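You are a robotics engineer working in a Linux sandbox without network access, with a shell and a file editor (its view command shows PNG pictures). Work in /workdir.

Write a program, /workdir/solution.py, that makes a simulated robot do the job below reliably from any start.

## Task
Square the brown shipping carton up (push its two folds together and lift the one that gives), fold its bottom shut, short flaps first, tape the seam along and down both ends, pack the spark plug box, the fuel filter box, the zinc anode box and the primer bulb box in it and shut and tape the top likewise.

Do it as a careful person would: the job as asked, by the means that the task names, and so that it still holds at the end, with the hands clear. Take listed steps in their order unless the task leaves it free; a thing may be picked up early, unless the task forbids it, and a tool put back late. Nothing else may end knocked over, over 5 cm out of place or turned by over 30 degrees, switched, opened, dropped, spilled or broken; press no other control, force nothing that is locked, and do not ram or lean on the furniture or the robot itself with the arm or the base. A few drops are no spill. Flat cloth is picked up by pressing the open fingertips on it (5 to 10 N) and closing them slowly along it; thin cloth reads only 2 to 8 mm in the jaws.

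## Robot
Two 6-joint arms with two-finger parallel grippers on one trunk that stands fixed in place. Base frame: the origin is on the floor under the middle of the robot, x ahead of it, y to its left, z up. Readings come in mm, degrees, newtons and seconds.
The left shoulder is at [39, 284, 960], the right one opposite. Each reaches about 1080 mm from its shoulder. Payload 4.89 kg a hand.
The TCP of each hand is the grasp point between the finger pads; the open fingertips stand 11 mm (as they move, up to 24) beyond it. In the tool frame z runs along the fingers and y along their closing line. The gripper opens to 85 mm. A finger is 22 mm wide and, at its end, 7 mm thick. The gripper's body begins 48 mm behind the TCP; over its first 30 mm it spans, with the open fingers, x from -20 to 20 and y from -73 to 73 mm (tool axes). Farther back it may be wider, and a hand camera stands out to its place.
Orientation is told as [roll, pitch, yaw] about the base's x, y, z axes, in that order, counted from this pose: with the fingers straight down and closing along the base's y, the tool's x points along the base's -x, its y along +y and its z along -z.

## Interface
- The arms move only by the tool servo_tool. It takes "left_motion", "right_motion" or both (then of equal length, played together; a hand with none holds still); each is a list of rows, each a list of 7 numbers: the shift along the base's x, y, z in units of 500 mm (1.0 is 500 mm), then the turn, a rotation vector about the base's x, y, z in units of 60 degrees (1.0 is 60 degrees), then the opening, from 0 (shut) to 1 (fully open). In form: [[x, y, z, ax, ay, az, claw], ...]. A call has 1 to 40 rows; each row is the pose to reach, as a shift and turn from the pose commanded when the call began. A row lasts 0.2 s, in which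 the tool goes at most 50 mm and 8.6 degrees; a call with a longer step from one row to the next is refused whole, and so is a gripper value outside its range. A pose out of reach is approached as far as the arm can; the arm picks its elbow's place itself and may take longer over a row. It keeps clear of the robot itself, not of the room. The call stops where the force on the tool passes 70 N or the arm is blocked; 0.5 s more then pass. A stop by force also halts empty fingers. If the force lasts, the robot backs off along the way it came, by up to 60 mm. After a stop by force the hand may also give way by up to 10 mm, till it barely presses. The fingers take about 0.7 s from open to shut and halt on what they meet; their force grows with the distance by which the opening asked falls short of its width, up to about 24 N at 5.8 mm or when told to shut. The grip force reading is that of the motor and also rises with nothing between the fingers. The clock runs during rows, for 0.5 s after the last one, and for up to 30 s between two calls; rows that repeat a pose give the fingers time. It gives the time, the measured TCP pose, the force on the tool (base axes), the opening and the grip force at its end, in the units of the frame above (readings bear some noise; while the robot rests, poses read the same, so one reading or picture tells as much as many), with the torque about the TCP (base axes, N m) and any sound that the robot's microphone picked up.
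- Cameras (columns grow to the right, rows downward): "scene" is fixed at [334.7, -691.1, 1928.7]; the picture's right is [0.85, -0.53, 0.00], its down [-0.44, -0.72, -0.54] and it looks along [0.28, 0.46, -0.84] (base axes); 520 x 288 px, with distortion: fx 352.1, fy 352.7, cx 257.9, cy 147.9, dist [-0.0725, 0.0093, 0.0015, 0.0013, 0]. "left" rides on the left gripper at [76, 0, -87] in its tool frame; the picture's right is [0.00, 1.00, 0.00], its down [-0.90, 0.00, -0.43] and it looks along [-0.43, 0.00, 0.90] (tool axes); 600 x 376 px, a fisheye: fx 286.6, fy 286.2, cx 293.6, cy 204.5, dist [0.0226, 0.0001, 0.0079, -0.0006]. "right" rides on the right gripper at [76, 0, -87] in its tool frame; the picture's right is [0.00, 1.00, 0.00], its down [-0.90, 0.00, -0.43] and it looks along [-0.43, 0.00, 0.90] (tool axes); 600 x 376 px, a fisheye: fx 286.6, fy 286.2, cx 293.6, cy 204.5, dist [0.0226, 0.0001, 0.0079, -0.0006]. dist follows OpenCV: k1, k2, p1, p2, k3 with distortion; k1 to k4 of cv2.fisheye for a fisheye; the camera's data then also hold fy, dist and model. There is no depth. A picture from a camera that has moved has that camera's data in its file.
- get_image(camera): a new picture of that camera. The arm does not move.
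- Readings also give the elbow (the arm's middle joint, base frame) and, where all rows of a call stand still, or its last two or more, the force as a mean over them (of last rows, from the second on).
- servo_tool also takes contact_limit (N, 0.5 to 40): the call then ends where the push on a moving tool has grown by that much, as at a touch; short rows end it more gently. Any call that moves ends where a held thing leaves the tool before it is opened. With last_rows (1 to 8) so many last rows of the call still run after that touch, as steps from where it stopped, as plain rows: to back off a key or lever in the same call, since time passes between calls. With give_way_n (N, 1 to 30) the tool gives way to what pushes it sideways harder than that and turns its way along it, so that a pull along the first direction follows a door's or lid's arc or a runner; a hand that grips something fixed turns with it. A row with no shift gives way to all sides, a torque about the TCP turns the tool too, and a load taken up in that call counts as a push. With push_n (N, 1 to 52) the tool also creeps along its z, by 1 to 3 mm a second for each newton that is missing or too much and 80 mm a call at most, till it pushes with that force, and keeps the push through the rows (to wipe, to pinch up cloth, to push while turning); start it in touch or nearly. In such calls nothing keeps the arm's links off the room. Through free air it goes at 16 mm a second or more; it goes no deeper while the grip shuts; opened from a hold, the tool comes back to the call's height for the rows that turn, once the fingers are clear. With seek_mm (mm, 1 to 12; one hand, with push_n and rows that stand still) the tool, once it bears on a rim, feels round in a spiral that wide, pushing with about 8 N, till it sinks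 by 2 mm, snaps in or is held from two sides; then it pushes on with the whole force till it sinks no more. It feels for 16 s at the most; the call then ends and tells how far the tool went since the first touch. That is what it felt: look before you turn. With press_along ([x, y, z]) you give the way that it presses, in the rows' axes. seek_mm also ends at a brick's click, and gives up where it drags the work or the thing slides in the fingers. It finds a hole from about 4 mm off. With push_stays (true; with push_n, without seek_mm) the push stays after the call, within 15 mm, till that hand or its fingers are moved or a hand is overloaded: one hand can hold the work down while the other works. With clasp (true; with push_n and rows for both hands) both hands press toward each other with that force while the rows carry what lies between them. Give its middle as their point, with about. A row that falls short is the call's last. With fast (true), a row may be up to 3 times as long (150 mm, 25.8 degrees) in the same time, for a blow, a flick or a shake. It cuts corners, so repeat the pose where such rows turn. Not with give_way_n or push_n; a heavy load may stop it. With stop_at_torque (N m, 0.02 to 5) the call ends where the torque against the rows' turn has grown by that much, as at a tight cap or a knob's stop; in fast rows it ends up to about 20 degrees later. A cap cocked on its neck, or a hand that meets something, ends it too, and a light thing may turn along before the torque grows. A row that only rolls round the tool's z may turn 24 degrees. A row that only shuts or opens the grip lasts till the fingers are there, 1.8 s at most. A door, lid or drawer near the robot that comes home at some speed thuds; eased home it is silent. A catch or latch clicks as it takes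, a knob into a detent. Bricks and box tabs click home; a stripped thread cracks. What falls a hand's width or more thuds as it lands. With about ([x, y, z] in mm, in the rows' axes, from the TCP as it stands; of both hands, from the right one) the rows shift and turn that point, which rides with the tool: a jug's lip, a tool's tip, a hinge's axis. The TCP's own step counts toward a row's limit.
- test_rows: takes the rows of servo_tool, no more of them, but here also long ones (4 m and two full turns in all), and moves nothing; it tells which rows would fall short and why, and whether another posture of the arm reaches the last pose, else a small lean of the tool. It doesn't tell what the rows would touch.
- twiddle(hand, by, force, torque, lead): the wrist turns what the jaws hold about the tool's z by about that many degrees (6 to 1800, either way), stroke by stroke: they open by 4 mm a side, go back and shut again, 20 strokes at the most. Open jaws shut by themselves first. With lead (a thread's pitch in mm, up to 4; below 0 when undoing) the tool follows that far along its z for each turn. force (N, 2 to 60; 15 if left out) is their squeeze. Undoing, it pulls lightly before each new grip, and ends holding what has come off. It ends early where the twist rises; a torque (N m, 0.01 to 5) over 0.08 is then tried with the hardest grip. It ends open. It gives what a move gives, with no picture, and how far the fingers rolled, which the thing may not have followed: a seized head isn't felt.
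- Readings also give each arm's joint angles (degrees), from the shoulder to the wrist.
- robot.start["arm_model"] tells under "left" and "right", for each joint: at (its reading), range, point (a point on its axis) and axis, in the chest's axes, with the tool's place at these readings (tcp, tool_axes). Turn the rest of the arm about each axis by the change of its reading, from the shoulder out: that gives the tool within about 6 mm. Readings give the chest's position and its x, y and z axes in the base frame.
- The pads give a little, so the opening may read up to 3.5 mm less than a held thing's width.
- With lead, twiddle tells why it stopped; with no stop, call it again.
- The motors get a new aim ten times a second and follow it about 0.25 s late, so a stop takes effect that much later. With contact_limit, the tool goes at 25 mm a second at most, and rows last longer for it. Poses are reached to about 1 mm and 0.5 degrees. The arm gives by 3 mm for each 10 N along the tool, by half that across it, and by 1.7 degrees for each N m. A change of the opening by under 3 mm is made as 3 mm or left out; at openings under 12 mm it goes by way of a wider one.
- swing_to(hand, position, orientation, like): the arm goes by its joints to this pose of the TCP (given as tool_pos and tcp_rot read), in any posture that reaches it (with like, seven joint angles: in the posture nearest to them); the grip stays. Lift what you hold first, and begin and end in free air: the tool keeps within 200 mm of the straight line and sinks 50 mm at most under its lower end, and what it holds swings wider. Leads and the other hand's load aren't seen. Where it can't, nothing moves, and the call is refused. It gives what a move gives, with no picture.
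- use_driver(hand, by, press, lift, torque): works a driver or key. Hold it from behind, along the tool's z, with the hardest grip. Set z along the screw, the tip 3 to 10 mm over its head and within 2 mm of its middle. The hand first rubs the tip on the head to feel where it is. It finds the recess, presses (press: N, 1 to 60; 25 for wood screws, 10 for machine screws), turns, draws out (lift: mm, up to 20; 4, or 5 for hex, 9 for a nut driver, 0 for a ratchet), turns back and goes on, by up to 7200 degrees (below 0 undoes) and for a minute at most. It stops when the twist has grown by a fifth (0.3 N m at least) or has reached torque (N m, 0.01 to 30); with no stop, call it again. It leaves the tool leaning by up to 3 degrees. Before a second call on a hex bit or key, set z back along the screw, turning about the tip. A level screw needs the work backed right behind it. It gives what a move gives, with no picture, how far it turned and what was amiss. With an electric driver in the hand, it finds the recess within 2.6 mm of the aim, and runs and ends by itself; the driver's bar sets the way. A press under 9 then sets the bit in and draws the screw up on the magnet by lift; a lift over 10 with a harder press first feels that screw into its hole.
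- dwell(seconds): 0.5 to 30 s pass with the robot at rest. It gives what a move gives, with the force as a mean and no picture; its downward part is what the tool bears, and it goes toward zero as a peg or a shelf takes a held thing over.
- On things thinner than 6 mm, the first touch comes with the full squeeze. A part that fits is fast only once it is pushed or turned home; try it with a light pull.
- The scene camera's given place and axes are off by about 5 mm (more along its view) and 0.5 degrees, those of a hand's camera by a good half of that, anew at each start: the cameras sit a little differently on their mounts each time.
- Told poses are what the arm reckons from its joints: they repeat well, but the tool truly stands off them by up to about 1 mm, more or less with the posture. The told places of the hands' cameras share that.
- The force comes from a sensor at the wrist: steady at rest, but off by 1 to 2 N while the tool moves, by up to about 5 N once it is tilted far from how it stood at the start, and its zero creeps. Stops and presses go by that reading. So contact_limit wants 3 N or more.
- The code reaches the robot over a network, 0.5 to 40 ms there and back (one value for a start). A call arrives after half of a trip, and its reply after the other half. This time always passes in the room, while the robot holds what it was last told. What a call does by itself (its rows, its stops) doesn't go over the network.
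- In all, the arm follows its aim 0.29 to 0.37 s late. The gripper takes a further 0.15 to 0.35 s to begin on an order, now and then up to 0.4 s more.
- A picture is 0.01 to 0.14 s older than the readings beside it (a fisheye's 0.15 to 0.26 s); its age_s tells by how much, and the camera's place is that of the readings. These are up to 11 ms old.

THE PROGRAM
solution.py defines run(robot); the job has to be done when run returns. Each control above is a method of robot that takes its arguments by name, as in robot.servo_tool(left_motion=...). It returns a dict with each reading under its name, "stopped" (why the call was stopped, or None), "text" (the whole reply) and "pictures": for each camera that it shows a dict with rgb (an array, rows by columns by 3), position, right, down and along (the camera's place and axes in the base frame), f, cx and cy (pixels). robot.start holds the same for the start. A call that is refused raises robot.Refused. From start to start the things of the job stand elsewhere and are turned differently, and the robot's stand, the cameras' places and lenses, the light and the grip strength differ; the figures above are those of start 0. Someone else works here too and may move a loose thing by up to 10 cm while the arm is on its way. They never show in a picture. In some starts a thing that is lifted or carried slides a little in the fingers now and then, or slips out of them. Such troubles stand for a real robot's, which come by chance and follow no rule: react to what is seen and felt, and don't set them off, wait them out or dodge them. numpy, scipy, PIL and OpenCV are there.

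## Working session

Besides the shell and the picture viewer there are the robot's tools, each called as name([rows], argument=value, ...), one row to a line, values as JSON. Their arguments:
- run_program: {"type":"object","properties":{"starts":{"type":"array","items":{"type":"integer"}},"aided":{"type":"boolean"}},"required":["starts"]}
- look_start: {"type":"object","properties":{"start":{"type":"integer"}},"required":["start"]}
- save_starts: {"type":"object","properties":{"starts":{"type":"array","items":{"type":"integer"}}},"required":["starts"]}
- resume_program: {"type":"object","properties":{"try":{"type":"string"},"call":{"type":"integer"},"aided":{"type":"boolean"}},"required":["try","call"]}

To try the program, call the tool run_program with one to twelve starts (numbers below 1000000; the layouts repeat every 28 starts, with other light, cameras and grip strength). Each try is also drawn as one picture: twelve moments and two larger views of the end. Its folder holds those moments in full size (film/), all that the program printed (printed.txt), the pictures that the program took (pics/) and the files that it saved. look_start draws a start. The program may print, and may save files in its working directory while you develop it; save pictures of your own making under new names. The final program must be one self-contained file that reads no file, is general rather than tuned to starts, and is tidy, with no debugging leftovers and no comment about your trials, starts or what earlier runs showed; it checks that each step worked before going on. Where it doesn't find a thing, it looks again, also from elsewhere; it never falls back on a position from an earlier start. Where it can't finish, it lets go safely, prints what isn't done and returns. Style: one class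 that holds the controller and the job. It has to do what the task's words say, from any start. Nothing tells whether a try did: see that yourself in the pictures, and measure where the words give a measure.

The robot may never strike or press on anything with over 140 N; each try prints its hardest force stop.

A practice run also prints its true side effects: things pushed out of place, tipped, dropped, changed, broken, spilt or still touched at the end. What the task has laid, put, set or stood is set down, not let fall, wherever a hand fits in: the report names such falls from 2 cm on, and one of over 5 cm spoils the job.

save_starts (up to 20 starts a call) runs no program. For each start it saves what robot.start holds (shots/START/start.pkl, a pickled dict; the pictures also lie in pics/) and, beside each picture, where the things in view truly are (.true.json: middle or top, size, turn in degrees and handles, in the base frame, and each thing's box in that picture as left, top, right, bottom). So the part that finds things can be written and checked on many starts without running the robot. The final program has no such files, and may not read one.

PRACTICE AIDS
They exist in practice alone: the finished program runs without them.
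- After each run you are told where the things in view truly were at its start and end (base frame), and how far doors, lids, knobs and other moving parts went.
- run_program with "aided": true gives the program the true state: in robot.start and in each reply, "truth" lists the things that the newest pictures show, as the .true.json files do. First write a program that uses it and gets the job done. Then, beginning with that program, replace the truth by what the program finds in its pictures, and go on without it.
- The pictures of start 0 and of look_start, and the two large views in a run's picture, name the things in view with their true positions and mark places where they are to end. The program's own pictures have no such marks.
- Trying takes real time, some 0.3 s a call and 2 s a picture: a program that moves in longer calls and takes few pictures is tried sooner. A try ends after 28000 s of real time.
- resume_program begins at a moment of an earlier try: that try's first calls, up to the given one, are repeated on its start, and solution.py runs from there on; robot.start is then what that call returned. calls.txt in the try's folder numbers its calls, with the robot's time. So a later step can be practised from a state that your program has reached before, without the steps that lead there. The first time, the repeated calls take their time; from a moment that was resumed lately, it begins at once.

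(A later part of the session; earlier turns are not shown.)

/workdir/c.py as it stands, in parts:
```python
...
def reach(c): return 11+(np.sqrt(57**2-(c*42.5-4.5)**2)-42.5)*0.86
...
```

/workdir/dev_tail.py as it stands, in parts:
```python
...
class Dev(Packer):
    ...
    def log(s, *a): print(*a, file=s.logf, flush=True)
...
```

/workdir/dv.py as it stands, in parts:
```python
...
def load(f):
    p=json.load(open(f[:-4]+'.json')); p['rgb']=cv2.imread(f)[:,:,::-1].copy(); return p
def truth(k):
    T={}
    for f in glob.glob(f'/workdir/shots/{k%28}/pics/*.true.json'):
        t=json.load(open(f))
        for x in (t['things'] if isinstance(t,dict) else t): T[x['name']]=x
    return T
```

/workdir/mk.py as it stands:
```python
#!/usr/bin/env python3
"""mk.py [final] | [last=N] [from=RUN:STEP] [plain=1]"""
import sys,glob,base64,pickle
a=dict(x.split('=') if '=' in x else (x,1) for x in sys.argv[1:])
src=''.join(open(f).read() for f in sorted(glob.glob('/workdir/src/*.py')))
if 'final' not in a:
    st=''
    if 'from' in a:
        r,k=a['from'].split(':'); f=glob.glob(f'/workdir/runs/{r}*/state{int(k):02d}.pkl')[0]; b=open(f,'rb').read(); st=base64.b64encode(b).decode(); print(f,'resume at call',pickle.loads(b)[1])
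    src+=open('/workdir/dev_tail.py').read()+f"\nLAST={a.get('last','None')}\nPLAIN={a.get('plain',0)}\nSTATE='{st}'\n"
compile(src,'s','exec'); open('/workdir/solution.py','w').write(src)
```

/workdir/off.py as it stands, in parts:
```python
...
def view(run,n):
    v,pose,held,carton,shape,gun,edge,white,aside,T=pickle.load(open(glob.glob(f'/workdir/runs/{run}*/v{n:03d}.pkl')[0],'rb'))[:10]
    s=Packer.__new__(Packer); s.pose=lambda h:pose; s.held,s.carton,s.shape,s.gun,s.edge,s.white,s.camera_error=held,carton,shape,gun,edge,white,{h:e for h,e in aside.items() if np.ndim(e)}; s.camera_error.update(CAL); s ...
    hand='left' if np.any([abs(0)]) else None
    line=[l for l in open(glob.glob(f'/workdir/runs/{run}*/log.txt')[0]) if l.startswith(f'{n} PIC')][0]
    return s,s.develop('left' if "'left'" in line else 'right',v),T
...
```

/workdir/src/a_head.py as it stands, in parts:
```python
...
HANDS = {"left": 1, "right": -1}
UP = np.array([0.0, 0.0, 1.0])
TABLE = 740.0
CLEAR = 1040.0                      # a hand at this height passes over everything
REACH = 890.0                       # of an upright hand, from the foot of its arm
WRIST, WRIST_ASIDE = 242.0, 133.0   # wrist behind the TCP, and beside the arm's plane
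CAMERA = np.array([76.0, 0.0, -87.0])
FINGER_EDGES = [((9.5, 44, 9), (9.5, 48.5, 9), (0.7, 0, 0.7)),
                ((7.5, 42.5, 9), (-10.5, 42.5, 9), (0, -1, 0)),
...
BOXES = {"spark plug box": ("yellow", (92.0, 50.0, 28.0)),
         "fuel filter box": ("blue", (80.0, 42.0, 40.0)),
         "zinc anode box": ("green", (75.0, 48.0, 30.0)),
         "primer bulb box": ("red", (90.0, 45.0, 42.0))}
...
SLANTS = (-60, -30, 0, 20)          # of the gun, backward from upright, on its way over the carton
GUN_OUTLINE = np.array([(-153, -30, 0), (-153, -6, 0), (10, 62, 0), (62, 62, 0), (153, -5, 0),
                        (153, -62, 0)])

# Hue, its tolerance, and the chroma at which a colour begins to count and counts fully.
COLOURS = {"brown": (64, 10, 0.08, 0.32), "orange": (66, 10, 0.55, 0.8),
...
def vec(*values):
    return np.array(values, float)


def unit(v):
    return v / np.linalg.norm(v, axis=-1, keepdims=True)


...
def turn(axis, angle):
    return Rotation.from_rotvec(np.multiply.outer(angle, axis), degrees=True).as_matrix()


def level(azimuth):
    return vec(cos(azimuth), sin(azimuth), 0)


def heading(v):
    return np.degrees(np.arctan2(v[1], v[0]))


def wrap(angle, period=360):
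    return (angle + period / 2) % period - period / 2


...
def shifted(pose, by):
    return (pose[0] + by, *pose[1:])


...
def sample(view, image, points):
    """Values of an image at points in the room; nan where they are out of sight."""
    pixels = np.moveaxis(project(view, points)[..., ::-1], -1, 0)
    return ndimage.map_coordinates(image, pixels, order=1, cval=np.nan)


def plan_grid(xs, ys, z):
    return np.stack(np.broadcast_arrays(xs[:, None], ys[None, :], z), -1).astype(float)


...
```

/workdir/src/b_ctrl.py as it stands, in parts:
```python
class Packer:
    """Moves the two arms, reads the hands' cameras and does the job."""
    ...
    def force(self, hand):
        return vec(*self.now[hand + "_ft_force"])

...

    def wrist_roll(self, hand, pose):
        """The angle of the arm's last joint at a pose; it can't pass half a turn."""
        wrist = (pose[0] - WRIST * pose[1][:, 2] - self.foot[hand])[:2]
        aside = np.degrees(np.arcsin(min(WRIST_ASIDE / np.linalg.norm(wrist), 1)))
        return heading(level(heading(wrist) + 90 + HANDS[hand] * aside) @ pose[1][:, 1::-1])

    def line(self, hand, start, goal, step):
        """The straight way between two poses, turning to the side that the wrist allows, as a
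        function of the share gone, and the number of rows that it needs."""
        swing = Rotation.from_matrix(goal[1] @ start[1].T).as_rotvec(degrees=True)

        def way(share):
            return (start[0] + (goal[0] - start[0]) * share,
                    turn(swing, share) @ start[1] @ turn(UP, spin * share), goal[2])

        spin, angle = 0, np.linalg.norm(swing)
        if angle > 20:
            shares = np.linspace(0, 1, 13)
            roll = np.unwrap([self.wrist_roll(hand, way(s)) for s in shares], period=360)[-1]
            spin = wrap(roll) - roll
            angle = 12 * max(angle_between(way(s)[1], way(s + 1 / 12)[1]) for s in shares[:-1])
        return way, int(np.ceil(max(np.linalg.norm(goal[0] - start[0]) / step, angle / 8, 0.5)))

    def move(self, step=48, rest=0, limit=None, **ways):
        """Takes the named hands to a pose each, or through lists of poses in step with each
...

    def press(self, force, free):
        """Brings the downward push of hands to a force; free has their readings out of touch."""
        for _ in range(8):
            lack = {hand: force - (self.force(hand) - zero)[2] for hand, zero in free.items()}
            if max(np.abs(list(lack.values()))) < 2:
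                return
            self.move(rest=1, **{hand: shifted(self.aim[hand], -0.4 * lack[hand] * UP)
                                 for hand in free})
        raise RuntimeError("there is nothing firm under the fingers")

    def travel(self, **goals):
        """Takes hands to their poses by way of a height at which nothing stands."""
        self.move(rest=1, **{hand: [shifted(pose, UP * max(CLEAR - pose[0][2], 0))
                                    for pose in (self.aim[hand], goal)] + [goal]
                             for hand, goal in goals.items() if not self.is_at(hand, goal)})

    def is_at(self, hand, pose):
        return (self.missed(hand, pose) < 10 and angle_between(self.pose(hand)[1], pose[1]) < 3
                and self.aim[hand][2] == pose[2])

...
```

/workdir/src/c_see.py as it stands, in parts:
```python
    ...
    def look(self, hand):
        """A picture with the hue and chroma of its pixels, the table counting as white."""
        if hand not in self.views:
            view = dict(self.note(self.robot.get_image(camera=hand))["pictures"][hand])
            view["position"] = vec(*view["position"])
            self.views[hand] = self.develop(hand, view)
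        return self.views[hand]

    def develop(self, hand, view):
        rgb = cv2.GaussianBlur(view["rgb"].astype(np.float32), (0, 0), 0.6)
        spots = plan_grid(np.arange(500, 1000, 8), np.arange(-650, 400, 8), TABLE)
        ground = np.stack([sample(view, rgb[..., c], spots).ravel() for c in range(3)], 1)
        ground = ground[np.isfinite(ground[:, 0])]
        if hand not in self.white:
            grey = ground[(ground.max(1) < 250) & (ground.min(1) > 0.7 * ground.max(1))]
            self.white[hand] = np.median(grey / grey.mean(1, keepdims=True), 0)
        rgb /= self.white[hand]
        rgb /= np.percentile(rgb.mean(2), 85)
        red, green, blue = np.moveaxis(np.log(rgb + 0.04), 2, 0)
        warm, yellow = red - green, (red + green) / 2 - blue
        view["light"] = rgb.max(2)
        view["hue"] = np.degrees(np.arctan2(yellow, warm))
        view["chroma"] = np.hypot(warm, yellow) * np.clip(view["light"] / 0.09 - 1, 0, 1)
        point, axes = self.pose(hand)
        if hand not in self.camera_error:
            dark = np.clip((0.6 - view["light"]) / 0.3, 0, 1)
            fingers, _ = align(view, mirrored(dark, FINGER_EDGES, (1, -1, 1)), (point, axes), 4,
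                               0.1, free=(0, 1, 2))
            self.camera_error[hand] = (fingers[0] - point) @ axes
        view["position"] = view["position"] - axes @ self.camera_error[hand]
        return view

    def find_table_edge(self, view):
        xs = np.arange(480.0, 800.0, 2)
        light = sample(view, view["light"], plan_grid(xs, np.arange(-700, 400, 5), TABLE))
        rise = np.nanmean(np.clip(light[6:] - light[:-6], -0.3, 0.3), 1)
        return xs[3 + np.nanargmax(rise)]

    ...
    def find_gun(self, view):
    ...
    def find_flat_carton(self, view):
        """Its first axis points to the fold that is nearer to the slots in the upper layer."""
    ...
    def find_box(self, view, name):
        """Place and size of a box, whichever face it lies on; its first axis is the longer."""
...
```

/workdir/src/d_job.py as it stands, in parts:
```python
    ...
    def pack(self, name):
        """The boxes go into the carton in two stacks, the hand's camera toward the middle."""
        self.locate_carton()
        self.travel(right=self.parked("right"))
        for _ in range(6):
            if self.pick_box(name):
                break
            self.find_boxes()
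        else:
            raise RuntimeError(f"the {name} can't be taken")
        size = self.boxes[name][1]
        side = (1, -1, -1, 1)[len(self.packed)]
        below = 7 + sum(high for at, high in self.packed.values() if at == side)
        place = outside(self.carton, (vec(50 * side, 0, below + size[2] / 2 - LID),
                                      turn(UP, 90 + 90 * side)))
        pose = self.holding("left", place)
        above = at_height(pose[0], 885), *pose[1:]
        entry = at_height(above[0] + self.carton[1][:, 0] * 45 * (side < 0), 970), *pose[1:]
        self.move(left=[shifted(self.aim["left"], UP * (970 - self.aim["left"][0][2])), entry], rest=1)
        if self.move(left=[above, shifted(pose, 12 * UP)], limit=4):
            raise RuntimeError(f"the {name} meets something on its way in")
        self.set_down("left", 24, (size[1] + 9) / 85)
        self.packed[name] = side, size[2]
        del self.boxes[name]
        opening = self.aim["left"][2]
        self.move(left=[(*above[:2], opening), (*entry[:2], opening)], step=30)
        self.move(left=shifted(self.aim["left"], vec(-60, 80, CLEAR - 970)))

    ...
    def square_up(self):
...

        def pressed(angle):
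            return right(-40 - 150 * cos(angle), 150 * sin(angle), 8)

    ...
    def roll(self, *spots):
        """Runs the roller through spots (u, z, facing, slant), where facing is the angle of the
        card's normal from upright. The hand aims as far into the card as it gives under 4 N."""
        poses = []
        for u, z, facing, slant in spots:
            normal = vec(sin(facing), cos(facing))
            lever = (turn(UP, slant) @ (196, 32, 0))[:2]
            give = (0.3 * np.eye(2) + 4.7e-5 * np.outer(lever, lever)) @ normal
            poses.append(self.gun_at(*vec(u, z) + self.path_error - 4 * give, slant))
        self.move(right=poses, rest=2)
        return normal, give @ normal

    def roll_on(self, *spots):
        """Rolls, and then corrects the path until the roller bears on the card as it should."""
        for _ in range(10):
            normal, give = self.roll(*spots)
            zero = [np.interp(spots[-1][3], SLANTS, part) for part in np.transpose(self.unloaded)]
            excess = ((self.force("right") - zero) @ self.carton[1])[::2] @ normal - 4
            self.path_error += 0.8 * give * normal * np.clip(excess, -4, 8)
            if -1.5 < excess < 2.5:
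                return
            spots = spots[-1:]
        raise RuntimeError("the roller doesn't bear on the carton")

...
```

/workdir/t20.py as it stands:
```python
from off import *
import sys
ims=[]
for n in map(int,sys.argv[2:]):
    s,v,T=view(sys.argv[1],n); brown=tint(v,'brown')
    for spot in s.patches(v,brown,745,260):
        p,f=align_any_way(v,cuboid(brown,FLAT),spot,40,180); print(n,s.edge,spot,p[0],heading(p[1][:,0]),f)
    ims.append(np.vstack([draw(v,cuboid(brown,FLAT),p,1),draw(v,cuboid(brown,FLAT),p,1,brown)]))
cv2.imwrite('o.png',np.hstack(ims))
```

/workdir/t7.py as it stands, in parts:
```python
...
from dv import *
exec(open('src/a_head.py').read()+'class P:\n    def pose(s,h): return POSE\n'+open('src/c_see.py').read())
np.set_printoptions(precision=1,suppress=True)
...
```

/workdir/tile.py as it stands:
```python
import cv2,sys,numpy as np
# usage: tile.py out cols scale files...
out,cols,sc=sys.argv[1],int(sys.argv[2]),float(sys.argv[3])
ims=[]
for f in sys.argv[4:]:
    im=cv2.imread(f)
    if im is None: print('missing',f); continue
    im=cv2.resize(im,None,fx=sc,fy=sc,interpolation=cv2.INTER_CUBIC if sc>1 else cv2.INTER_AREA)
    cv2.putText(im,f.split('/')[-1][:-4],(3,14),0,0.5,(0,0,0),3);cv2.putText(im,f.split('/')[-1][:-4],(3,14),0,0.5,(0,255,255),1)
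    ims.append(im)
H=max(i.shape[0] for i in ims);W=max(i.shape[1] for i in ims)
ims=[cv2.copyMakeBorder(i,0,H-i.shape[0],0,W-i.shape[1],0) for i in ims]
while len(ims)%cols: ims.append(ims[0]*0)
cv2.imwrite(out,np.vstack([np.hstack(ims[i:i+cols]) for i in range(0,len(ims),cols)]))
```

```bash
cd /workdir && cat dv.py | head -30; python3 -c "
import json;d=json.load(open('shots/21/pics/000_right.true.json'));print(str(d)[:900])"; ls shots/21/pics
```

```text
import json,glob,cv2,pickle,numpy as np
def load(f):
    p=json.load(open(f[:-4]+'.json')); p['rgb']=cv2.imread(f)[:,:,::-1].copy(); return p
def truth(k):
    T={}
    for f in glob.glob(f'/workdir/shots/{k%28}/pics/*.true.json'):
        t=json.load(open(f))
        for x in (t['things'] if isinstance(t,dict) else t): T[x['name']]=x
    return T
{'time_s': 0.0, 'things': [{'name': 'brown shipping carton', 'centre': [818.0, -153.0, 742.0], 'size': [220.0, 101.0, 4.0], 'yaw': -87.0, 'tilt': 0, 'foot_top_z': [740.0, 743.0]}, {'name': 'spark plug box', 'centre': [758.0, 38.0, 754.0], 'size': [92.0, 50.0, 28.0], 'yaw': 30.0, 'tilt': 0, 'foot_top_z': [740.0, 768.0], 'box': [425, 250, 464, 299]}, {'name': 'brown shipping carton inside', 'top': [774.0, -155.0, 818.0], 'size': [208.0, 138.0], 'yaw': -87.0}, {'name': 'fuel filter box', 'centre': [778.0, 239.0, 760.0], 'size': [80.0, 42.0, 40.0], 'yaw': -159.0, 'tilt': 0, 'foot_top_z': [740.0, 780.0], 'box': [502, 255, 533, 301]}, {'name': 'zinc anode box', 'centre': [887.0, 34.0, 755.0], 'size': [75.0, 48.0, 30.0], 'yaw': -101.0, 'tilt': 0, 'foot_top_z': [740.0, 770.0]}, {'name': 'primer bulb box', 'centre': [986.0, 220.0, 761.0], 'size': [90.0, 45.0, 42.0], 'yaw': 133.0, 'tilt': 0, 'foot
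000_left.json
000_left.png
000_left.true.json
000_right.json
000_right.png
000_right.true.json
000_scene.json
000_scene.png
000_scene.true.json
```

save_starts(starts=[120,121,122,123,124,125,126,127,128,129,130,131,132,133,134,135,136,137,138,139])

```text
shots/120: start.pkl, pics/000_scene.true.json, pics/000_right.true.json, pics/000_left.true.json
shots/121: start.pkl, pics/000_scene.true.json, pics/000_right.true.json, pics/000_left.true.json
shots/122: start.pkl, pics/000_scene.true.json, pics/000_right.true.json, pics/000_left.true.json
shots/123: start.pkl, pics/000_scene.true.json, pics/000_right.true.json, pics/000_left.true.json
shots/124: start.pkl, pics/000_scene.true.json, pics/000_right.true.json, pics/000_left.true.json
shots/125: start.pkl, pics/000_scene.true.json, pics/000_right.true.json, pics/000_left.true.json
shots/126: start.pkl, pics/000_scene.true.json, pics/000_right.true.json, pics/000_left.true.json
shots/127: start.pkl, pics/000_scene.true.json, pics/000_right.true.json, pics/000_left.true.json
shots/128: start.pkl, pics/000_scene.true.json, pics/000_right.true.json, pics/000_left.true.json
shots/129: start.pkl, pics/000_scene.true.json, pics/000_right.true.json, pics/000_left.true.json
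shots/130: start.pkl, pics/000_scene.true.json, pics/000_right.true.json, pics/000_left.true.json
shots/131: start.pkl, pics/000_scene.true.json, pics/000_right.true.json, pics/000_left.true.json
shots/132: start.pkl, pics/000_scene.true.json, pics/000_right.true.json, pics/000_left.true.json
shots/133: start.pkl, pics/000_scene.true.json, pics/000_right.true.json, pics/000_left.true.json
shots/134: start.pkl, pics/000_scene.true.json, pics/000_right.true.json, pics/000_left.true.json
shots/135: start.pkl, pics/000_scene.true.json, pics/000_right.true.json, pics/000_left.true.json
shots/136: start.pkl, pics/000_scene.true.json, pics/000_right.true.json, pics/000_left.true.json
shots/137: start.pkl, pics/000_scene.true.json, pics/000_right.true.json, pics/000_left.true.json
shots/138: start.pkl, pics/000_scene.true.json, pics/000_right.true.json, pics/000_left.true.json
shots/139: start.pkl, pics/000_scene.true.json, pics/000_right.true.json, pics/000_left.true.json
```

```bash
cd /workdir && python3 tile.py o.png 10 0.3 $(for k in $(seq 0 27) $(seq 100 121); do echo shots/$k/pics/000_right.png shots/$k/pics/000_left.png; done)
```

```text
(no output)
```

View /workdir/o.png

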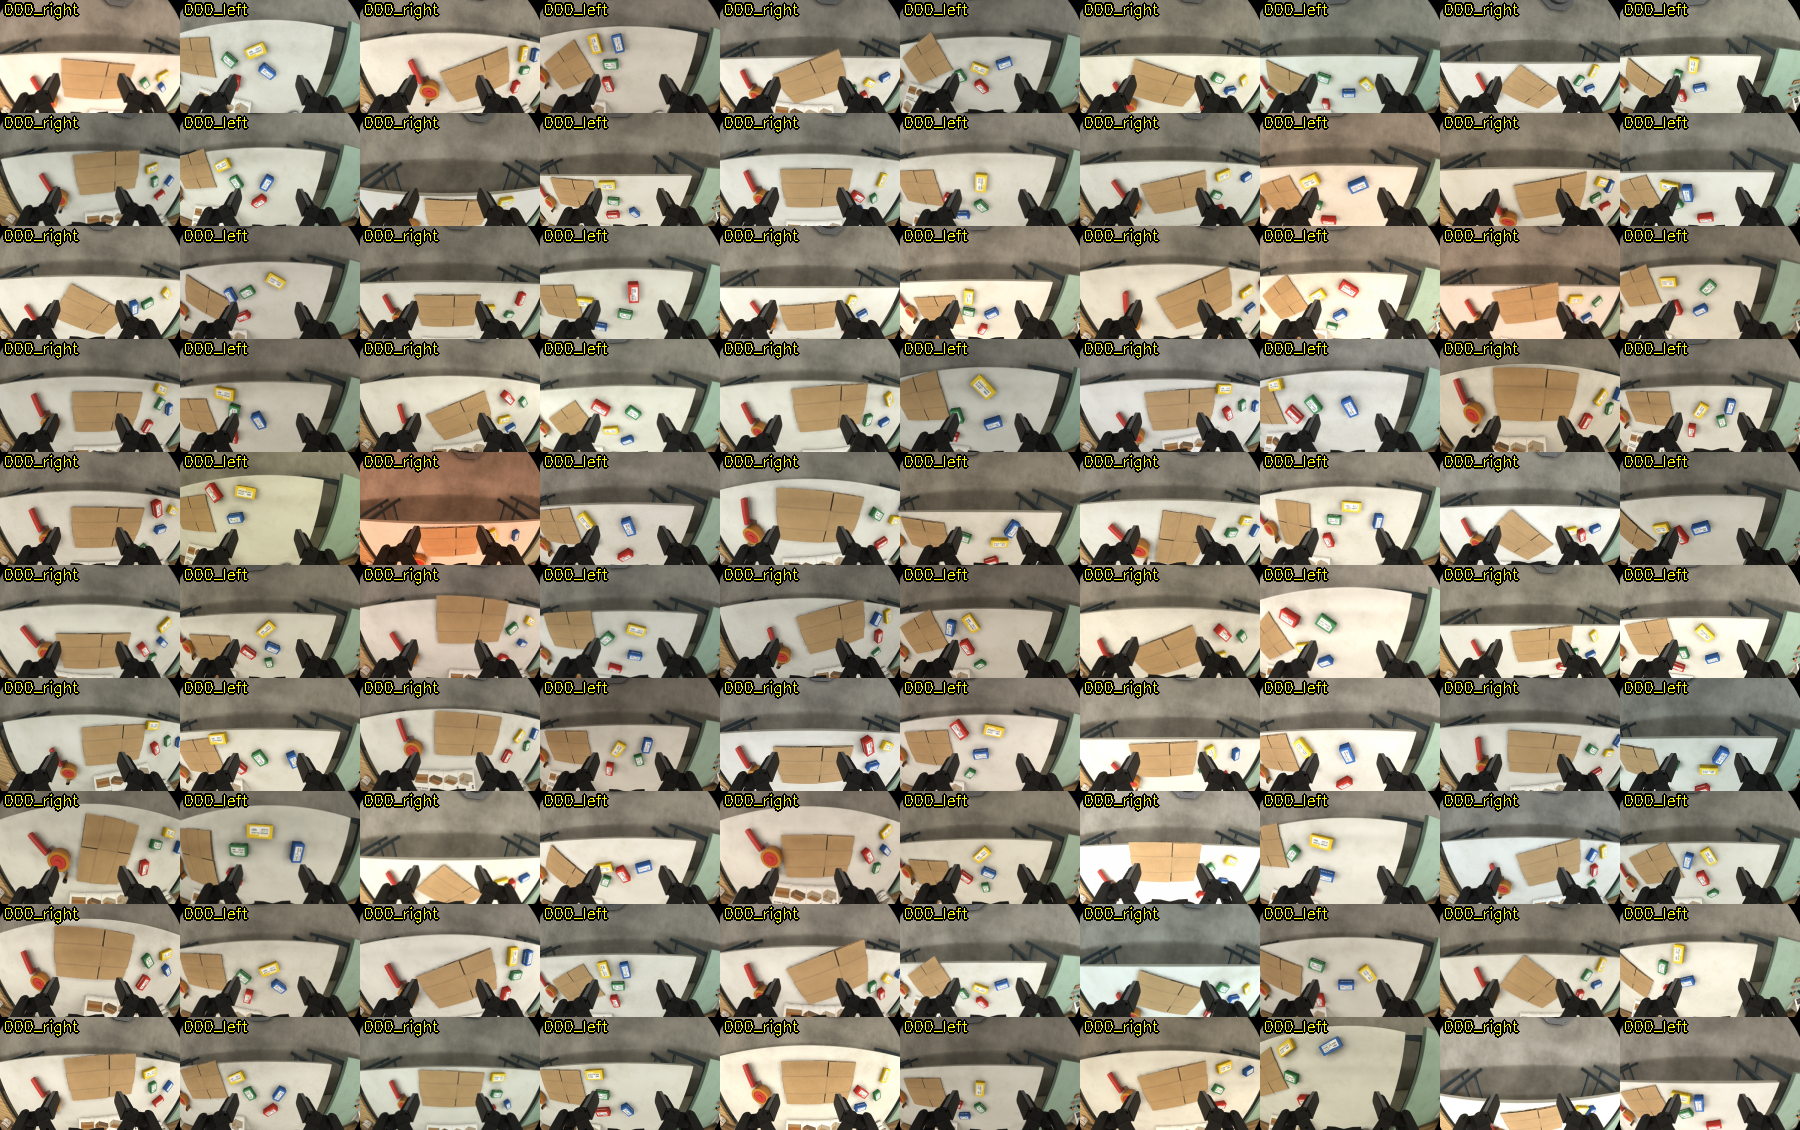

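```bash
cd /workdir && cat > t21.py <<'E'
from off import *
from dv import load
import json
R=[]
for k in [*range(28),*range(100,140)]:
    for h in HANDS:
        v=load(f'shots/{k}/pics/000_{h}.png'); v['position']=vec(*v['position']); rgb=cv2.GaussianBlur(v['rgb'].astype(np.float32),(0,0),.6)
        g=lambda P:(lambda a:a[np.isfinite(a[:,0])])(np.stack([sample(v,rgb[...,c],P).ravel() for c in range(3)],1))
        t=g(plan_grid(np.arange(730,1000,8),np.arange(-650,400,8),TABLE)); fl=g(plan_grid(np.arange(300,520,8),v['position'][1]+np.arange(-300,300,8),0))
        t=t[t[:,2]>.8*np.percentile(t[:,2],90)]; u=t[t.max(1)<250]
        c=lambda a:(lambda l:vec(l[0]-l[1],(l[0]+l[1])/2-l[2]))(np.log(np.median(a/a.mean(1,keepdims=True),0)))
        if len(u)>0.5*len(t): R.append([k,*c(u),*c(fl),np.median(fl),np.median(u)])
        else: print(k,h[0],'%.2f'%(len(u)/len(t)),end='; ')
R=np.array(R); d=R[:,3:5]-R[:,1:3]; np.set_printoptions(precision=3); print(); print(len(R),'table',R[:,1:3].mean(0),R[:,1:3].std(0),'floor-table',d.mean(0),d.std(0),d.min(0),d.max(0), R[:,5].min(),R[:,6].min())
E
python3 t21.py
```

```text
0 r 0.14; 8 l 0.28; 12 l 0.33; 13 l 0.07; 14 r 0.35; 21 r 0.11; 100 l 0.22; 101 l 0.32; 105 l 0.33; 105 r 0.16; 108 r 0.24; 110 r 0.04; 119 r 0.22; 121 r 0.08; 124 r 0.18; 125 l 0.07; 125 r 0.45; 129 l 0.21; 
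118 table [0.024 0.098] [0.023 0.032] floor-table [0.02 0.04] [0.004 0.008] [0.01  0.025] [0.044 0.082] 88.48627471923828 175.50502014160156
```

```bash
cd /workdir && python3 - <<'E'
p='src/a_head.py'; s=open(p).read()
s=s.replace('''# Hue, its tolerance,''','''FLOOR_COLOUR = (1.023, 1.003, 0.973)
# Hue, its tolerance,''')
s=s.replace('''GUN_OUTLINE =''','''ROLLING_FORCE = 6.0
GUN_OUTLINE =''')
s=s.replace('''WRIST, WRIST_ASIDE = 242.0, 133.0   # wrist behind the TCP, and beside the arm's plane
''','''WRIST, WRIST_ASIDE = 242.0, 133.0   # wrist behind the TCP, and beside the arm's plane
ARM, WRIST_LINK = 817.0, 100.0      # upper arm plus forearm, and from there to the wrist
''')
open(p,'w').write(s)

p='src/c_see.py'; s=open(p).read()
a=s.index("        rgb = cv2.GaussianBlur"); b=s.index("        rgb /= np.percentile")
s=s[:a]+'''        raw = view["rgb"].astype(np.float32)
        if hand not in self.white:
            floor = view["position"] * (0, 1, 0) + plan_grid(np.r_[300:520:8], np.r_[-300:300:8], 0)
            grey = vec(*[np.nanmedian(sample(view, raw[..., c], floor)) for c in range(3)])
            self.white[hand] = grey / FLOOR_COLOUR
        rgb = raw / self.white[hand]
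        rgb = cv2.GaussianBlur(np.where(raw > 250, rgb.max(2, keepdims=True), rgb), (0, 0), 0.6)
'''+s[b:]
s=s.replace('"""A picture with the hue and chroma of its pixels, the table counting as white."""','"""A picture with the hue and chroma of its pixels, the floor serving as a grey card."""')
open(p,'w').write(s)

p='src/b_ctrl.py'; s=open(p).read()
a=s.index("    def wrist_roll"); b=s.index("    def line")
s=s[:a]+'''    def wrist(self, hand, pose):
        """The wrist's place from the foot of the arm, and the normal of the arm's plane."""
        wrist = pose[0] - WRIST * pose[1][:, 2] - self.foot[hand]
        aside = np.degrees(np.arcsin(min(WRIST_ASIDE / np.linalg.norm(wrist[:2]), 1)))
        return wrist, level(heading(wrist) + 90 + HANDS[hand] * aside)

    def wrist_roll(self, hand, pose):
        """The angle of the arm's last joint at a pose; it can't pass half a turn."""
        return heading(self.wrist(hand, pose)[1] @ pose[1][:, 1::-1])

    def raised(self, hand, pose, height=CLEAR):
        """The pose at that height or more, drawn toward the arm's foot where it's out of reach."""
        pose = shifted(pose, UP * max(height - pose[0][2], 0))
        wrist, normal = self.wrist(hand, pose)
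        span = wrist - WRIST_LINK * unit(np.cross(pose[1][:, 2], normal))
        beyond = np.linalg.norm(np.cross(span, normal)) - ARM + 12
        return shifted(pose, -1.15 * max(beyond, 0) * level(heading(wrist)))

'''+s[b:]
a=s.index("    def press"); b=s.index("    def is_at")
s=s[:a]+'''    def press(self, force, free):
        """Brings the downward push of hands to a force; free has their readings out of touch."""
        lowest = {hand: self.pose(hand)[0][2] - 20 for hand in free}
        for _ in range(16):
            lack = {hand: force - (self.force(hand) - zero)[2] for hand, zero in free.items()}
            if max(np.abs(list(lack.values()))) < 2.5:
                return
            if any(self.pose(hand)[0][2] < z for hand, z in lowest.items()):
                break
            self.move(rest=1, **{hand: shifted(self.aim[hand], -0.4 * lack[hand] * UP)
                                 for hand in free})
        raise RuntimeError("there is nothing firm under the fingers")

    def travel(self, **goals):
        """Takes hands to their poses by way of a height at which nothing stands."""
        self.move(rest=1, **{hand: [self.raised(hand, self.aim[hand]), self.raised(hand, goal), goal]
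                             for hand, goal in goals.items() if not self.is_at(hand, goal)})

'''+s[b:]
open(p,'w').write(s)

p='src/d_job.py'; s=open(p).read()
s=s.replace('''[shifted(self.aim["left"], UP * (970 - self.aim["left"][0][2])), entry]''','''[self.raised("left", self.aim["left"], 970), entry]''')
s=s.replace('''The hand aims as far into the card as it gives under 4 N."""''','''The hand aims as far into the card as it will give."""''')
s=s.replace("self.path_error - 4 * give, slant","self.path_error - ROLLING_FORCE * give, slant")
s=s.replace("[::2] @ normal - 4\n","[::2] @ normal - ROLLING_FORCE\n").replace("if -1.5 < excess < 2.5:","if -1 < excess < 2:")
open(p,'w').write(s)
E
cat > t22.py <<'E'
from off import *
from dv import load,truth
import sys,json
CAMR=np.array([[0,1,0],[-.9026,0,-.4304],[-.4304,0,.9026]]).T
def go(k):
    T=truth(k); out=[]
    for h in HANDS:
        v=load(f'shots/{k}/pics/000_{h}.png'); v['position']=vec(*v['position']); R=np.array([v['right'],v['down'],v['along']]).T@CAMR.T; P=(v['position']-R@CAMERA,R)
        s=Packer.__new__(Packer); s.pose=lambda h:P; s.white={}; s.camera_error={}; s.gun=None; v=s.develop('x',v); s.edge=s.find_table_edge(v) if h=='left' else edge; edge=s.edge
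        if h=='left':
            for n in BOXES:
                r=s.find_box(v,n); out.append((k,n,None if r is None else (np.linalg.norm(r[0][0]-T[n]['centre']),abs(wrap(heading(r[0][1][:,0])-T[n]['yaw'],180)))))
        else:
            r=s.find_gun(v); t=T.get('red tape gun')
            if t: out.append((k,'gun',None if r is None else (np.linalg.norm(r[0]-t['centre']),abs(wrap(heading(r[1][:,0])-t['yaw'])))))
            r=s.find_flat_carton(v); t=T.get('brown shipping carton')
            if t: out.append((k,'flat',None if r is None else (np.linalg.norm(r[0]+75*r[1][:,0]-t['centre']),abs(wrap(heading(r[1][:,0])-t['yaw']-180)))))
    return out
from multiprocessing import Pool
O=sum(Pool(2).map(go,[*range(28),*range(100,140)]),[])
for n in [*BOXES,'gun','flat']:
    a=[o for o in O if o[1]==n]; e=np.array([o[2] for o in a if o[2]]); print(n,len(a),'none',[o[0] for o in a if not o[2]],'median',np.median(e,0),'bad',[(o[0],int(o[2][0]),int(o[2][1])) for o in a if o[2] and (o[2][0]>12 or o[2][1]>6)])
E
time OMP_NUM_THREADS=1 python3 t22.py
```

```text
spark plug box 68 none [100, 123] median [1.9 0.4] bad []
fuel filter box 68 none [11] median [2.  0.7] bad []
zinc anode box 68 none [8, 9, 20, 21, 22, 24, 105, 106, 124, 129, 133, 136, 138] median [1.9 0.6] bad []
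primer bulb box 68 none [0, 7, 15, 17, 102, 107, 110, 116, 119, 120, 126, 129, 135] median [2.6 0.9] bad [(4, 5, 8), (115, 5, 11)]
gun 26 none [13, 15, 20, 23, 25, 104, 106, 113, 121, 125, 127, 132, 134, 139] median [4.  1.6] bad []
flat 51 none [128, 138] median [4.1 1. ] bad [(13, 151, 178)]
real	0m46.642s
user	1m26.567s
sys	0m0.842s
```

```bash
cd /workdir && python3 t20.py 039_start21 3 | tail -1
sed -i 's/^print("Not done.*//' dev_tail.py; ./mk.py
```

```text
3 676.0 [ 812. -232.  745.] [ 819.3 -233.3  745. ] 93.03228010534552 0.7738095238095238
```

run_program(starts=[4,9,13,23,2,21], aided=true)

```text
start 4: the program ran to its end; ended at 902 s after 376 calls; force stops 0; side effects: none; picture: runs/042_start4/film.png
truly, at the start (base frame, mm): spark plug box middle [681.0, 80.0, 754.0], turned -11.0 degrees; brown shipping carton inside top [856.0, -269.0, 818.0], turned -129.0 degrees; fuel filter box middle [839.0, 106.0, 760.0], turned -75.0 degrees; zinc anode box middle [753.0, -25.0, 755.0], turned 159.0 degrees; primer bulb box middle [925.0, -24.0, 761.0], turned 5.0 degrees; brown shipping carton right bottom flap middle [708.0, -387.0, 744.0], turned to -0.0 degrees (shut 90.0, open 0.0); brown shipping carton back bottom flap middle [727.0, -358.0, 751.0], turned to 0.0 degrees (shut 90.0, open 0.0); brown shipping carton back wall middle [796.0, -413.0, 751.0], turned to 178.0 degrees (shut 90.0, open 0.0)
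truly, at the end (base frame, mm): brown shipping carton middle [779.0, -58.0, 792.0], turned -45.0 degrees; brown shipping carton back top flap middle [698.0, -141.0, 843.0], turned to 89.9 degrees (shut 90.0, open 0.0); brown shipping carton right top flap middle [776.0, -166.0, 839.0], turned to 89.7 degrees (shut 90.0, open 0.0)
truly, parts that move: brown shipping carton right bottom flap turns from 90 (shut) to 0 (open) degrees: -0 at the start, -0 to 94.6 on the way, 89.7 at the end; brown shipping carton back bottom flap turns from 90 (shut) to 0 (open) degrees: 0 at the start, -0.3 to 90.3 on the way, 90 at the end; brown shipping carton back wall turns from 90 (shut) to 0 (open) degrees: 178 at the start, 45 to 178 on the way, 90.8 at the end; brown shipping carton left bottom flap turns from 90 (shut) to 0 (open) degrees: 0 at the start, 0 to 93.9 on the way, 89.7 at the end; brown shipping carton front bottom flap turns from 90 (shut) to 0 (open) degrees: 0 at the start, -0.1 to 90.1 on the way, 90 at the end; brown shipping carton left wall turns from 90 (shut) to 0 (open) degrees: 2 at the start, 2 to 135 on the way, 89.2 at the end; brown shipping carton left top flap turns from 90 (shut) to 0 (open) degrees: 0 at the start, 0 to 92.7 on the way, 89.7 at the end; brown shipping carton front top flap turns from 90 (shut) to 0 (open) degrees: 0 at the start, 0 to 90.3 on the way, 90 at the end
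calls 376 t 902.3 779,-58,792 -45.0 90 W89 B90,90,90,90 T90,90,90,90

start 9: the program ran to its end; ended at 947 s after 395 calls; force stops 0; side effects: none; picture: runs/042_start9/film.png
truly, at the start (base frame, mm): brown shipping carton middle [883.0, -220.0, 742.0], turned -79.0 degrees; spark plug box middle [797.0, -5.0, 754.0], turned -101.0 degrees; brown shipping carton inside top [839.0, -229.0, 818.0], turned -79.0 degrees; fuel filter box middle [828.0, 83.0, 760.0], turned -179.0 degrees; zinc anode box middle [914.0, 2.0, 755.0], turned -65.0 degrees; primer bulb box middle [1014.0, 162.0, 761.0], turned 103.0 degrees; brown shipping carton back bottom flap middle [824.0, -384.0, 751.0], turned to 0.0 degrees (shut 90.0, open 0.0); brown shipping carton front bottom flap middle [796.0, -237.0, 742.0], turned to 0.0 degrees (shut 90.0, open 0.0); brown shipping carton back wall middle [911.0, -367.0, 751.0], turned to 178.0 degrees (shut 90.0, open 0.0); brown shipping carton left bottom flap middle [793.0, -202.0, 748.0], turned to 0.0 degrees (shut 90.0, open 0.0); brown shipping carton left wall middle [876.0, -186.0, 748.0], turned to 2.0 degrees (shut 90.0, open 0.0); brown shipping carton back top flap middle [998.0, -351.0, 751.0], turned to 0.0 degrees (shut 90.0, open 0.0); red tape gun middle [1009.0, -564.0, 769.0], turned 12.0 degrees; brown shipping carton front top flap middle [970.0, -203.0, 742.0], turned to 0.0 degrees (shut 90.0, open 0.0)
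truly, at the end (base frame, mm): brown shipping carton middle [856.0, -59.0, 792.0], turned -46.0 degrees
truly, parts that move: brown shipping carton back bottom flap turns from 90 (shut) to 0 (open) degrees: 0 at the start, 0 to 90.3 on the way, 90 at the end; brown shipping carton front bottom flap turns from 90 (shut) to 0 (open) degrees: 0 at the start, -0.1 to 90.1 on the way, 90 at the end; brown shipping carton back wall turns from 90 (shut) to 0 (open) degrees: 178 at the start, 45 to 178 on the way, 91.3 at the end; brown shipping carton left bottom flap turns from 90 (shut) to 0 (open) degrees: 0 at the start, 0 to 93.5 on the way, 89.7 at the end; brown shipping carton left wall turns from 90 (shut) to 0 (open) degrees: 2 at the start, 2 to 135 on the way, 88.7 at the end; brown shipping carton back top flap turns from 90 (shut) to 0 (open) degrees: 0 at the start, -1.6 to 90.1 on the way, 89.9 at the end; brown shipping carton front top flap turns from 90 (shut) to 0 (open) degrees: 0 at the start, 0 to 90.3 on the way, 90 at the end; brown shipping carton left top flap turns from 90 (shut) to 0 (open) degrees: 0 at the start, 0 to 90 on the way, 89.7 at the end
calls 395 t 947.4 856,-59,792 -46.0 90 W89 B90,90,90,90 T90,90,90,90

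start 13: the program ran to its end; ended at 906 s after 374 calls; force stops 0; side effects: none; picture: runs/042_start13/film.png
truly, at the start (base frame, mm): brown shipping carton middle [734.0, -247.0, 742.0], turned -65.0 degrees; spark plug box middle [702.0, -21.0, 754.0], turned -59.0 degrees; brown shipping carton inside top [694.0, -265.0, 818.0], turned -65.0 degrees; fuel filter box middle [831.0, 96.0, 760.0], turned -54.0 degrees; zinc anode box middle [950.0, 32.0, 755.0], turned 73.0 degrees; primer bulb box middle [654.0, 147.0, 761.0], turned 57.0 degrees; brown shipping carton back bottom flap middle [717.0, -420.0, 751.0], turned to 0.0 degrees (shut 90.0, open 0.0); brown shipping carton front bottom flap middle [654.0, -284.0, 742.0], turned to 0.0 degrees (shut 90.0, open 0.0); brown shipping carton back wall middle [797.0, -382.0, 751.0], turned to 178.0 degrees (shut 90.0, open 0.0); brown shipping carton left bottom flap middle [642.0, -251.0, 748.0], turned to 0.0 degrees (shut 90.0, open 0.0); brown shipping carton left wall middle [720.0, -215.0, 748.0], turned to 2.0 degrees (shut 90.0, open 0.0); brown shipping carton back top flap middle [878.0, -345.0, 751.0], turned to 0.0 degrees (shut 90.0, open 0.0); red tape gun middle [842.0, -683.0, 769.0], turned -13.0 degrees; brown shipping carton front top flap middle [815.0, -209.0, 742.0], turned to 0.0 degrees (shut 90.0, open 0.0); brown shipping carton left top flap middle [797.0, -179.0, 748.0], turned to 0.0 degrees (shut 90.0, open 0.0)
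truly, at the end (base frame, mm): brown shipping carton middle [778.0, -59.0, 792.0], turned -45.0 degrees; brown shipping carton back top flap middle [696.0, -141.0, 843.0], turned to 89.9 degrees (shut 90.0, open 0.0); brown shipping carton right top flap middle [776.0, -166.0, 839.0], turned to 89.7 degrees (shut 90.0, open 0.0)
truly, parts that move: brown shipping carton back bottom flap turns from 90 (shut) to 0 (open) degrees: 0 at the start, -0.4 to 90.3 on the way, 90 at the end; brown shipping carton front bottom flap turns from 90 (shut) to 0 (open) degrees: 0 at the start, 0 to 90.1 on the way, 90 at the end; brown shipping carton back wall turns from 90 (shut) to 0 (open) degrees: 178 at the start, 45 to 178 on the way, 90.1 at the end; brown shipping carton left bottom flap turns from 90 (shut) to 0 (open) degrees: 0 at the start, 0 to 93.3 on the way, 89.7 at the end; brown shipping carton left wall turns from 90 (shut) to 0 (open) degrees: 2 at the start, 2 to 135 on the way, 89.9 at the end; brown shipping carton back top flap turns from 90 (shut) to 0 (open) degrees: 0 at the start, -1.2 to 90.2 on the way, 89.9 at the end; brown shipping carton front top flap turns from 90 (shut) to 0 (open) degrees: 0 at the start, 0 to 90.3 on the way, 90 at the end; brown shipping carton left top flap turns from 90 (shut) to 0 (open) degrees: 0 at the start, 0 to 90 on the way, 89.7 at the end
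calls 374 t 906.1 778,-59,792 -45.0 90 W90 B90,90,90,90 T90,90,90,90

start 23: the program ran to its end; ended at 901 s after 381 calls; force stops 0; side effects: none; picture: runs/042_start23/film.png
truly, at the start (base frame, mm): brown shipping carton middle [746.0, -164.0, 742.0], turned -9.0 degrees; spark plug box middle [674.0, 195.0, 754.0], turned -94.0 degrees; brown shipping carton inside top [739.0, -208.0, 818.0], turned -9.0 degrees; fuel filter box middle [755.0, 340.0, 760.0], turned 177.0 degrees; zinc anode box middle [748.0, 106.0, 755.0], turned -94.0 degrees; primer bulb box middle [891.0, 60.0, 761.0], turned 13.0 degrees; brown shipping carton left bottom flap middle [698.0, -242.0, 748.0], turned to 0.0 degrees (shut 90.0, open 0.0); brown shipping carton left wall middle [712.0, -158.0, 748.0], turned to 2.0 degrees (shut 90.0, open 0.0); brown shipping carton front bottom flap middle [732.0, -251.0, 742.0], turned to 0.0 degrees (shut 90.0, open 0.0); brown shipping carton left top flap middle [726.0, -74.0, 748.0], turned to 0.0 degrees (shut 90.0, open 0.0); brown shipping carton front top flap middle [761.0, -76.0, 742.0], turned to 0.0 degrees (shut 90.0, open 0.0); red tape gun middle [801.0, -428.0, 769.0], turned 36.0 degrees; brown shipping carton back bottom flap middle [880.0, -275.0, 751.0], turned to 0.0 degrees (shut 90.0, open 0.0); brown shipping carton back wall middle [894.0, -188.0, 751.0], turned to 178.0 degrees (shut 90.0, open 0.0); brown shipping carton back top flap middle [909.0, -100.0, 751.0], turned to 0.0 degrees (shut 90.0, open 0.0)
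truly, at the end (base frame, mm): brown shipping carton middle [776.0, -59.0, 792.0], turned -46.0 degrees; brown shipping carton back top flap middle [695.0, -141.0, 843.0], turned to 89.9 degrees (shut 90.0, open 0.0); brown shipping carton right top flap middle [773.0, -167.0, 839.0], turned to 89.7 degrees (shut 90.0, open 0.0)
truly, parts that move: brown shipping carton left bottom flap turns from 90 (shut) to 0 (open) degrees: 0 at the start, 0 to 94.2 on the way, 89.7 at the end; brown shipping carton left wall turns from 90 (shut) to 0 (open) degrees: 2 at the start, 2 to 135 on the way, 88.8 at the end; brown shipping carton front bottom flap turns from 90 (shut) to 0 (open) degrees: 0 at the start, 0 to 90.1 on the way, 90 at the end; brown shipping carton left top flap turns from 90 (shut) to 0 (open) degrees: 0 at the start, 0 to 90 on the way, 89.7 at the end; brown shipping carton front top flap turns from 90 (shut) to 0 (open) degrees: 0 at the start, -0.2 to 90.3 on the way, 90 at the end; brown shipping carton back bottom flap turns from 90 (shut) to 0 (open) degrees: 0 at the start, -0.1 to 90.3 on the way, 90 at the end; brown shipping carton back wall turns from 90 (shut) to 0 (open) degrees: 178 at the start, 45 to 178 on the way, 91.2 at the end; brown shipping carton back top flap turns from 90 (shut) to 0 (open) degrees: 0 at the start, -0.7 to 90.1 on the way, 89.9 at the end
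Could not pack the spark plug box: stopped in row 4 (left hand): the held thing left the tool; the commanded pose is now the measured one
calls 381 t 901.5 776,-59,792 -46.0 90 W89 B90,90,90,90 T90,90,90,90

start 2: the program ran to its end; ended at 827 s after 349 calls; force stops 0; side effects: none; picture: runs/042_start2/film.png
truly, at the start (base frame, mm): brown shipping carton middle [740.0, -147.0, 742.0], turned -67.0 degrees; spark plug box middle [799.0, 163.0, 754.0], turned -113.0 degrees; brown shipping carton inside top [699.0, -165.0, 818.0], turned -67.0 degrees; fuel filter box middle [762.0, 292.0, 760.0], turned -69.0 degrees; zinc anode box middle [849.0, 45.0, 755.0], turned -157.0 degrees; primer bulb box middle [923.0, 169.0, 761.0], turned 35.0 degrees; brown shipping carton left bottom flap middle [648.0, -149.0, 748.0], turned to 0.0 degrees (shut 90.0, open 0.0); brown shipping carton front bottom flap middle [659.0, -182.0, 742.0], turned to 0.0 degrees (shut 90.0, open 0.0); brown shipping carton back bottom flap middle [718.0, -320.0, 751.0], turned to 0.0 degrees (shut 90.0, open 0.0); brown shipping carton left wall middle [726.0, -115.0, 748.0], turned to 2.0 degrees (shut 90.0, open 0.0); brown shipping carton back wall middle [799.0, -285.0, 751.0], turned to 178.0 degrees (shut 90.0, open 0.0); brown shipping carton left top flap middle [804.0, -81.0, 748.0], turned to 0.0 degrees (shut 90.0, open 0.0); brown shipping carton front top flap middle [822.0, -112.0, 742.0], turned to 0.0 degrees (shut 90.0, open 0.0); brown shipping carton back top flap middle [881.0, -250.0, 751.0], turned to 0.0 degrees (shut 90.0, open 0.0)
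truly, at the end (base frame, mm): brown shipping carton middle [779.0, -61.0, 792.0], turned -46.0 degrees; brown shipping carton back top flap middle [698.0, -143.0, 843.0], turned to 90.1 degrees (shut 90.0, open 0.0); brown shipping carton right top flap middle [776.0, -168.0, 839.0], turned to 89.9 degrees (shut 90.0, open 0.0)
truly, parts that move: brown shipping carton left bottom flap turns from 90 (shut) to 0 (open) degrees: 0 at the start, 0 to 93.3 on the way, 89.7 at the end; brown shipping carton front bottom flap turns from 90 (shut) to 0 (open) degrees: 0 at the start, 0 to 90.1 on the way, 90 at the end; brown shipping carton back bottom flap turns from 90 (shut) to 0 (open) degrees: 0 at the start, 0 to 90.3 on the way, 90 at the end; brown shipping carton left wall turns from 90 (shut) to 0 (open) degrees: 2 at the start, 2 to 135 on the way, 89.3 at the end; brown shipping carton back wall turns from 90 (shut) to 0 (open) degrees: 178 at the start, 45 to 178 on the way, 90.7 at the end; brown shipping carton left top flap turns from 90 (shut) to 0 (open) degrees: 0 at the start, 0 to 92.9 on the way, 89.9 at the end; brown shipping carton front top flap turns from 90 (shut) to 0 (open) degrees: 0 at the start, -0.1 to 90.3 on the way, 90.2 at the end; brown shipping carton back top flap turns from 90 (shut) to 0 (open) degrees: 0 at the start, -0.8 to 90.3 on the way, 90.1 at the end
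calls 349 t 827.4 779,-61,792 -46.0 90 W89 B90,90,90,90 T90,90,90,90

start 21: the program ran to its end; ended at 473 s after 215 calls; force stops 0; side effects: kit carton back bottom is still touched; kit carton front bottom is still touched; picture: runs/042_start21/film.png
truly, at the start (base frame, mm): brown shipping carton middle [818.0, -153.0, 742.0], turned -87.0 degrees; spark plug box middle [758.0, 38.0, 754.0], turned 30.0 degrees; brown shipping carton inside top [774.0, -155.0, 818.0], turned -87.0 degrees; fuel filter box middle [778.0, 239.0, 760.0], turned -159.0 degrees; zinc anode box middle [887.0, 34.0, 755.0], turned -101.0 degrees; primer bulb box middle [986.0, 220.0, 761.0], turned 133.0 degrees; brown shipping carton back bottom flap middle [737.0, -307.0, 751.0], turned to 0.0 degrees (shut 90.0, open 0.0); brown shipping carton front bottom flap middle [730.0, -157.0, 742.0], turned to 0.0 degrees (shut 90.0, open 0.0); brown shipping carton left bottom flap middle [732.0, -122.0, 748.0], turned to 0.0 degrees (shut 90.0, open 0.0); brown shipping carton back wall middle [825.0, -302.0, 751.0], turned to 178.0 degrees (shut 90.0, open 0.0); brown shipping carton left wall middle [817.0, -118.0, 748.0], turned to 2.0 degrees (shut 90.0, open 0.0)
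truly, at the end (base frame, mm): brown shipping carton middle [699.0, -162.0, 866.0], turned -45.0 degrees; spark plug box middle [879.0, 330.0, 754.0], turned -88.0 degrees; brown shipping carton inside top [753.0, -108.0, 911.0], turned -45.0 degrees; fuel filter box middle [775.0, 285.0, 760.0], turned 0.0 degrees; zinc anode box middle [775.0, 376.0, 755.0], turned 0.0 degrees; primer bulb box middle [947.0, 368.0, 761.0], turned 133.0 degrees; brown shipping carton left bottom flap middle [702.0, -57.0, 913.0], turned to 89.7 degrees (shut 90.0, open 0.0); brown shipping carton front bottom flap middle [726.0, -135.0, 917.0], turned to 90.0 degrees (shut 90.0, open 0.0); brown shipping carton left wall middle [675.0, -29.0, 866.0], turned to 89.3 degrees (shut 90.0, open 0.0); brown shipping carton back bottom flap middle [782.0, -82.0, 917.0], turned to 90.0 degrees (shut 90.0, open 0.0); brown shipping carton back wall middle [809.0, -55.0, 866.0], turned to 90.7 degrees (shut 90.0, open 0.0); brown shipping carton right bottom flap middle [806.0, -161.0, 913.0], turned to 89.7 degrees (shut 90.0, open 0.0); brown shipping carton left top flap middle [675.0, -30.0, 781.0], turned to 0.3 degrees (shut 90.0, open 0.0); brown shipping carton front top flap middle [699.0, -162.0, 778.0], turned to 0.2 degrees (shut 90.0, open 0.0); brown shipping carton back top flap middle [808.0, -56.0, 778.0], turned to 1.1 degrees (shut 90.0, open 0.0); brown shipping carton right wall middle [833.0, -188.0, 866.0], turned to 89.3 degrees (shut 90.0, open 0.0)
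truly, parts that move: brown shipping carton back bottom flap turns from 90 (shut) to 0 (open) degrees: 0 at the start, -0.2 to 90.3 on the way, 90 at the end; brown shipping carton front bottom flap turns from 90 (shut) to 0 (open) degrees: 0 at the start, 0 to 90.1 on the way, 90 at the end; brown shipping carton left bottom flap turns from 90 (shut) to 0 (open) degrees: 0 at the start, 0 to 93.5 on the way, 89.7 at the end; brown shipping carton back wall turns from 90 (shut) to 0 (open) degrees: 178 at the start, 45 to 178 on the way, 90.7 at the end; brown shipping carton left wall turns from 90 (shut) to 0 (open) degrees: 2 at the start, 2 to 135 on the way, 89.3 at the end; brown shipping carton left top flap turns from 90 (shut) to 0 (open) degrees: 0 at the start, 0 to 0.4 on the way, 0.3 at the end; brown shipping carton front top flap turns from 90 (shut) to 0 (open) degrees: 0 at the start, -0.3 to 1.5 on the way, 0.2 at the end; brown shipping carton back top flap turns from 90 (shut) to 0 (open) degrees: 0 at the start, -1.6 to 2.6 on the way, 1.1 at the end
Could not make room for the carton: there is nothing firm under the fingers
Could not shut and tape the bottom: stopped in row 5 (right hand): the held thing left the tool; the commanded pose is now the measured one
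Could not shut and tape the bottom: the tape gun is not to be seen
FAILED TypeError("'NoneType' object is not subscriptable") call 215
calls 215 t 472.7 699,-162,866 -45.0 90 W89 B90,90,90,90 T0,-0,0,1
```

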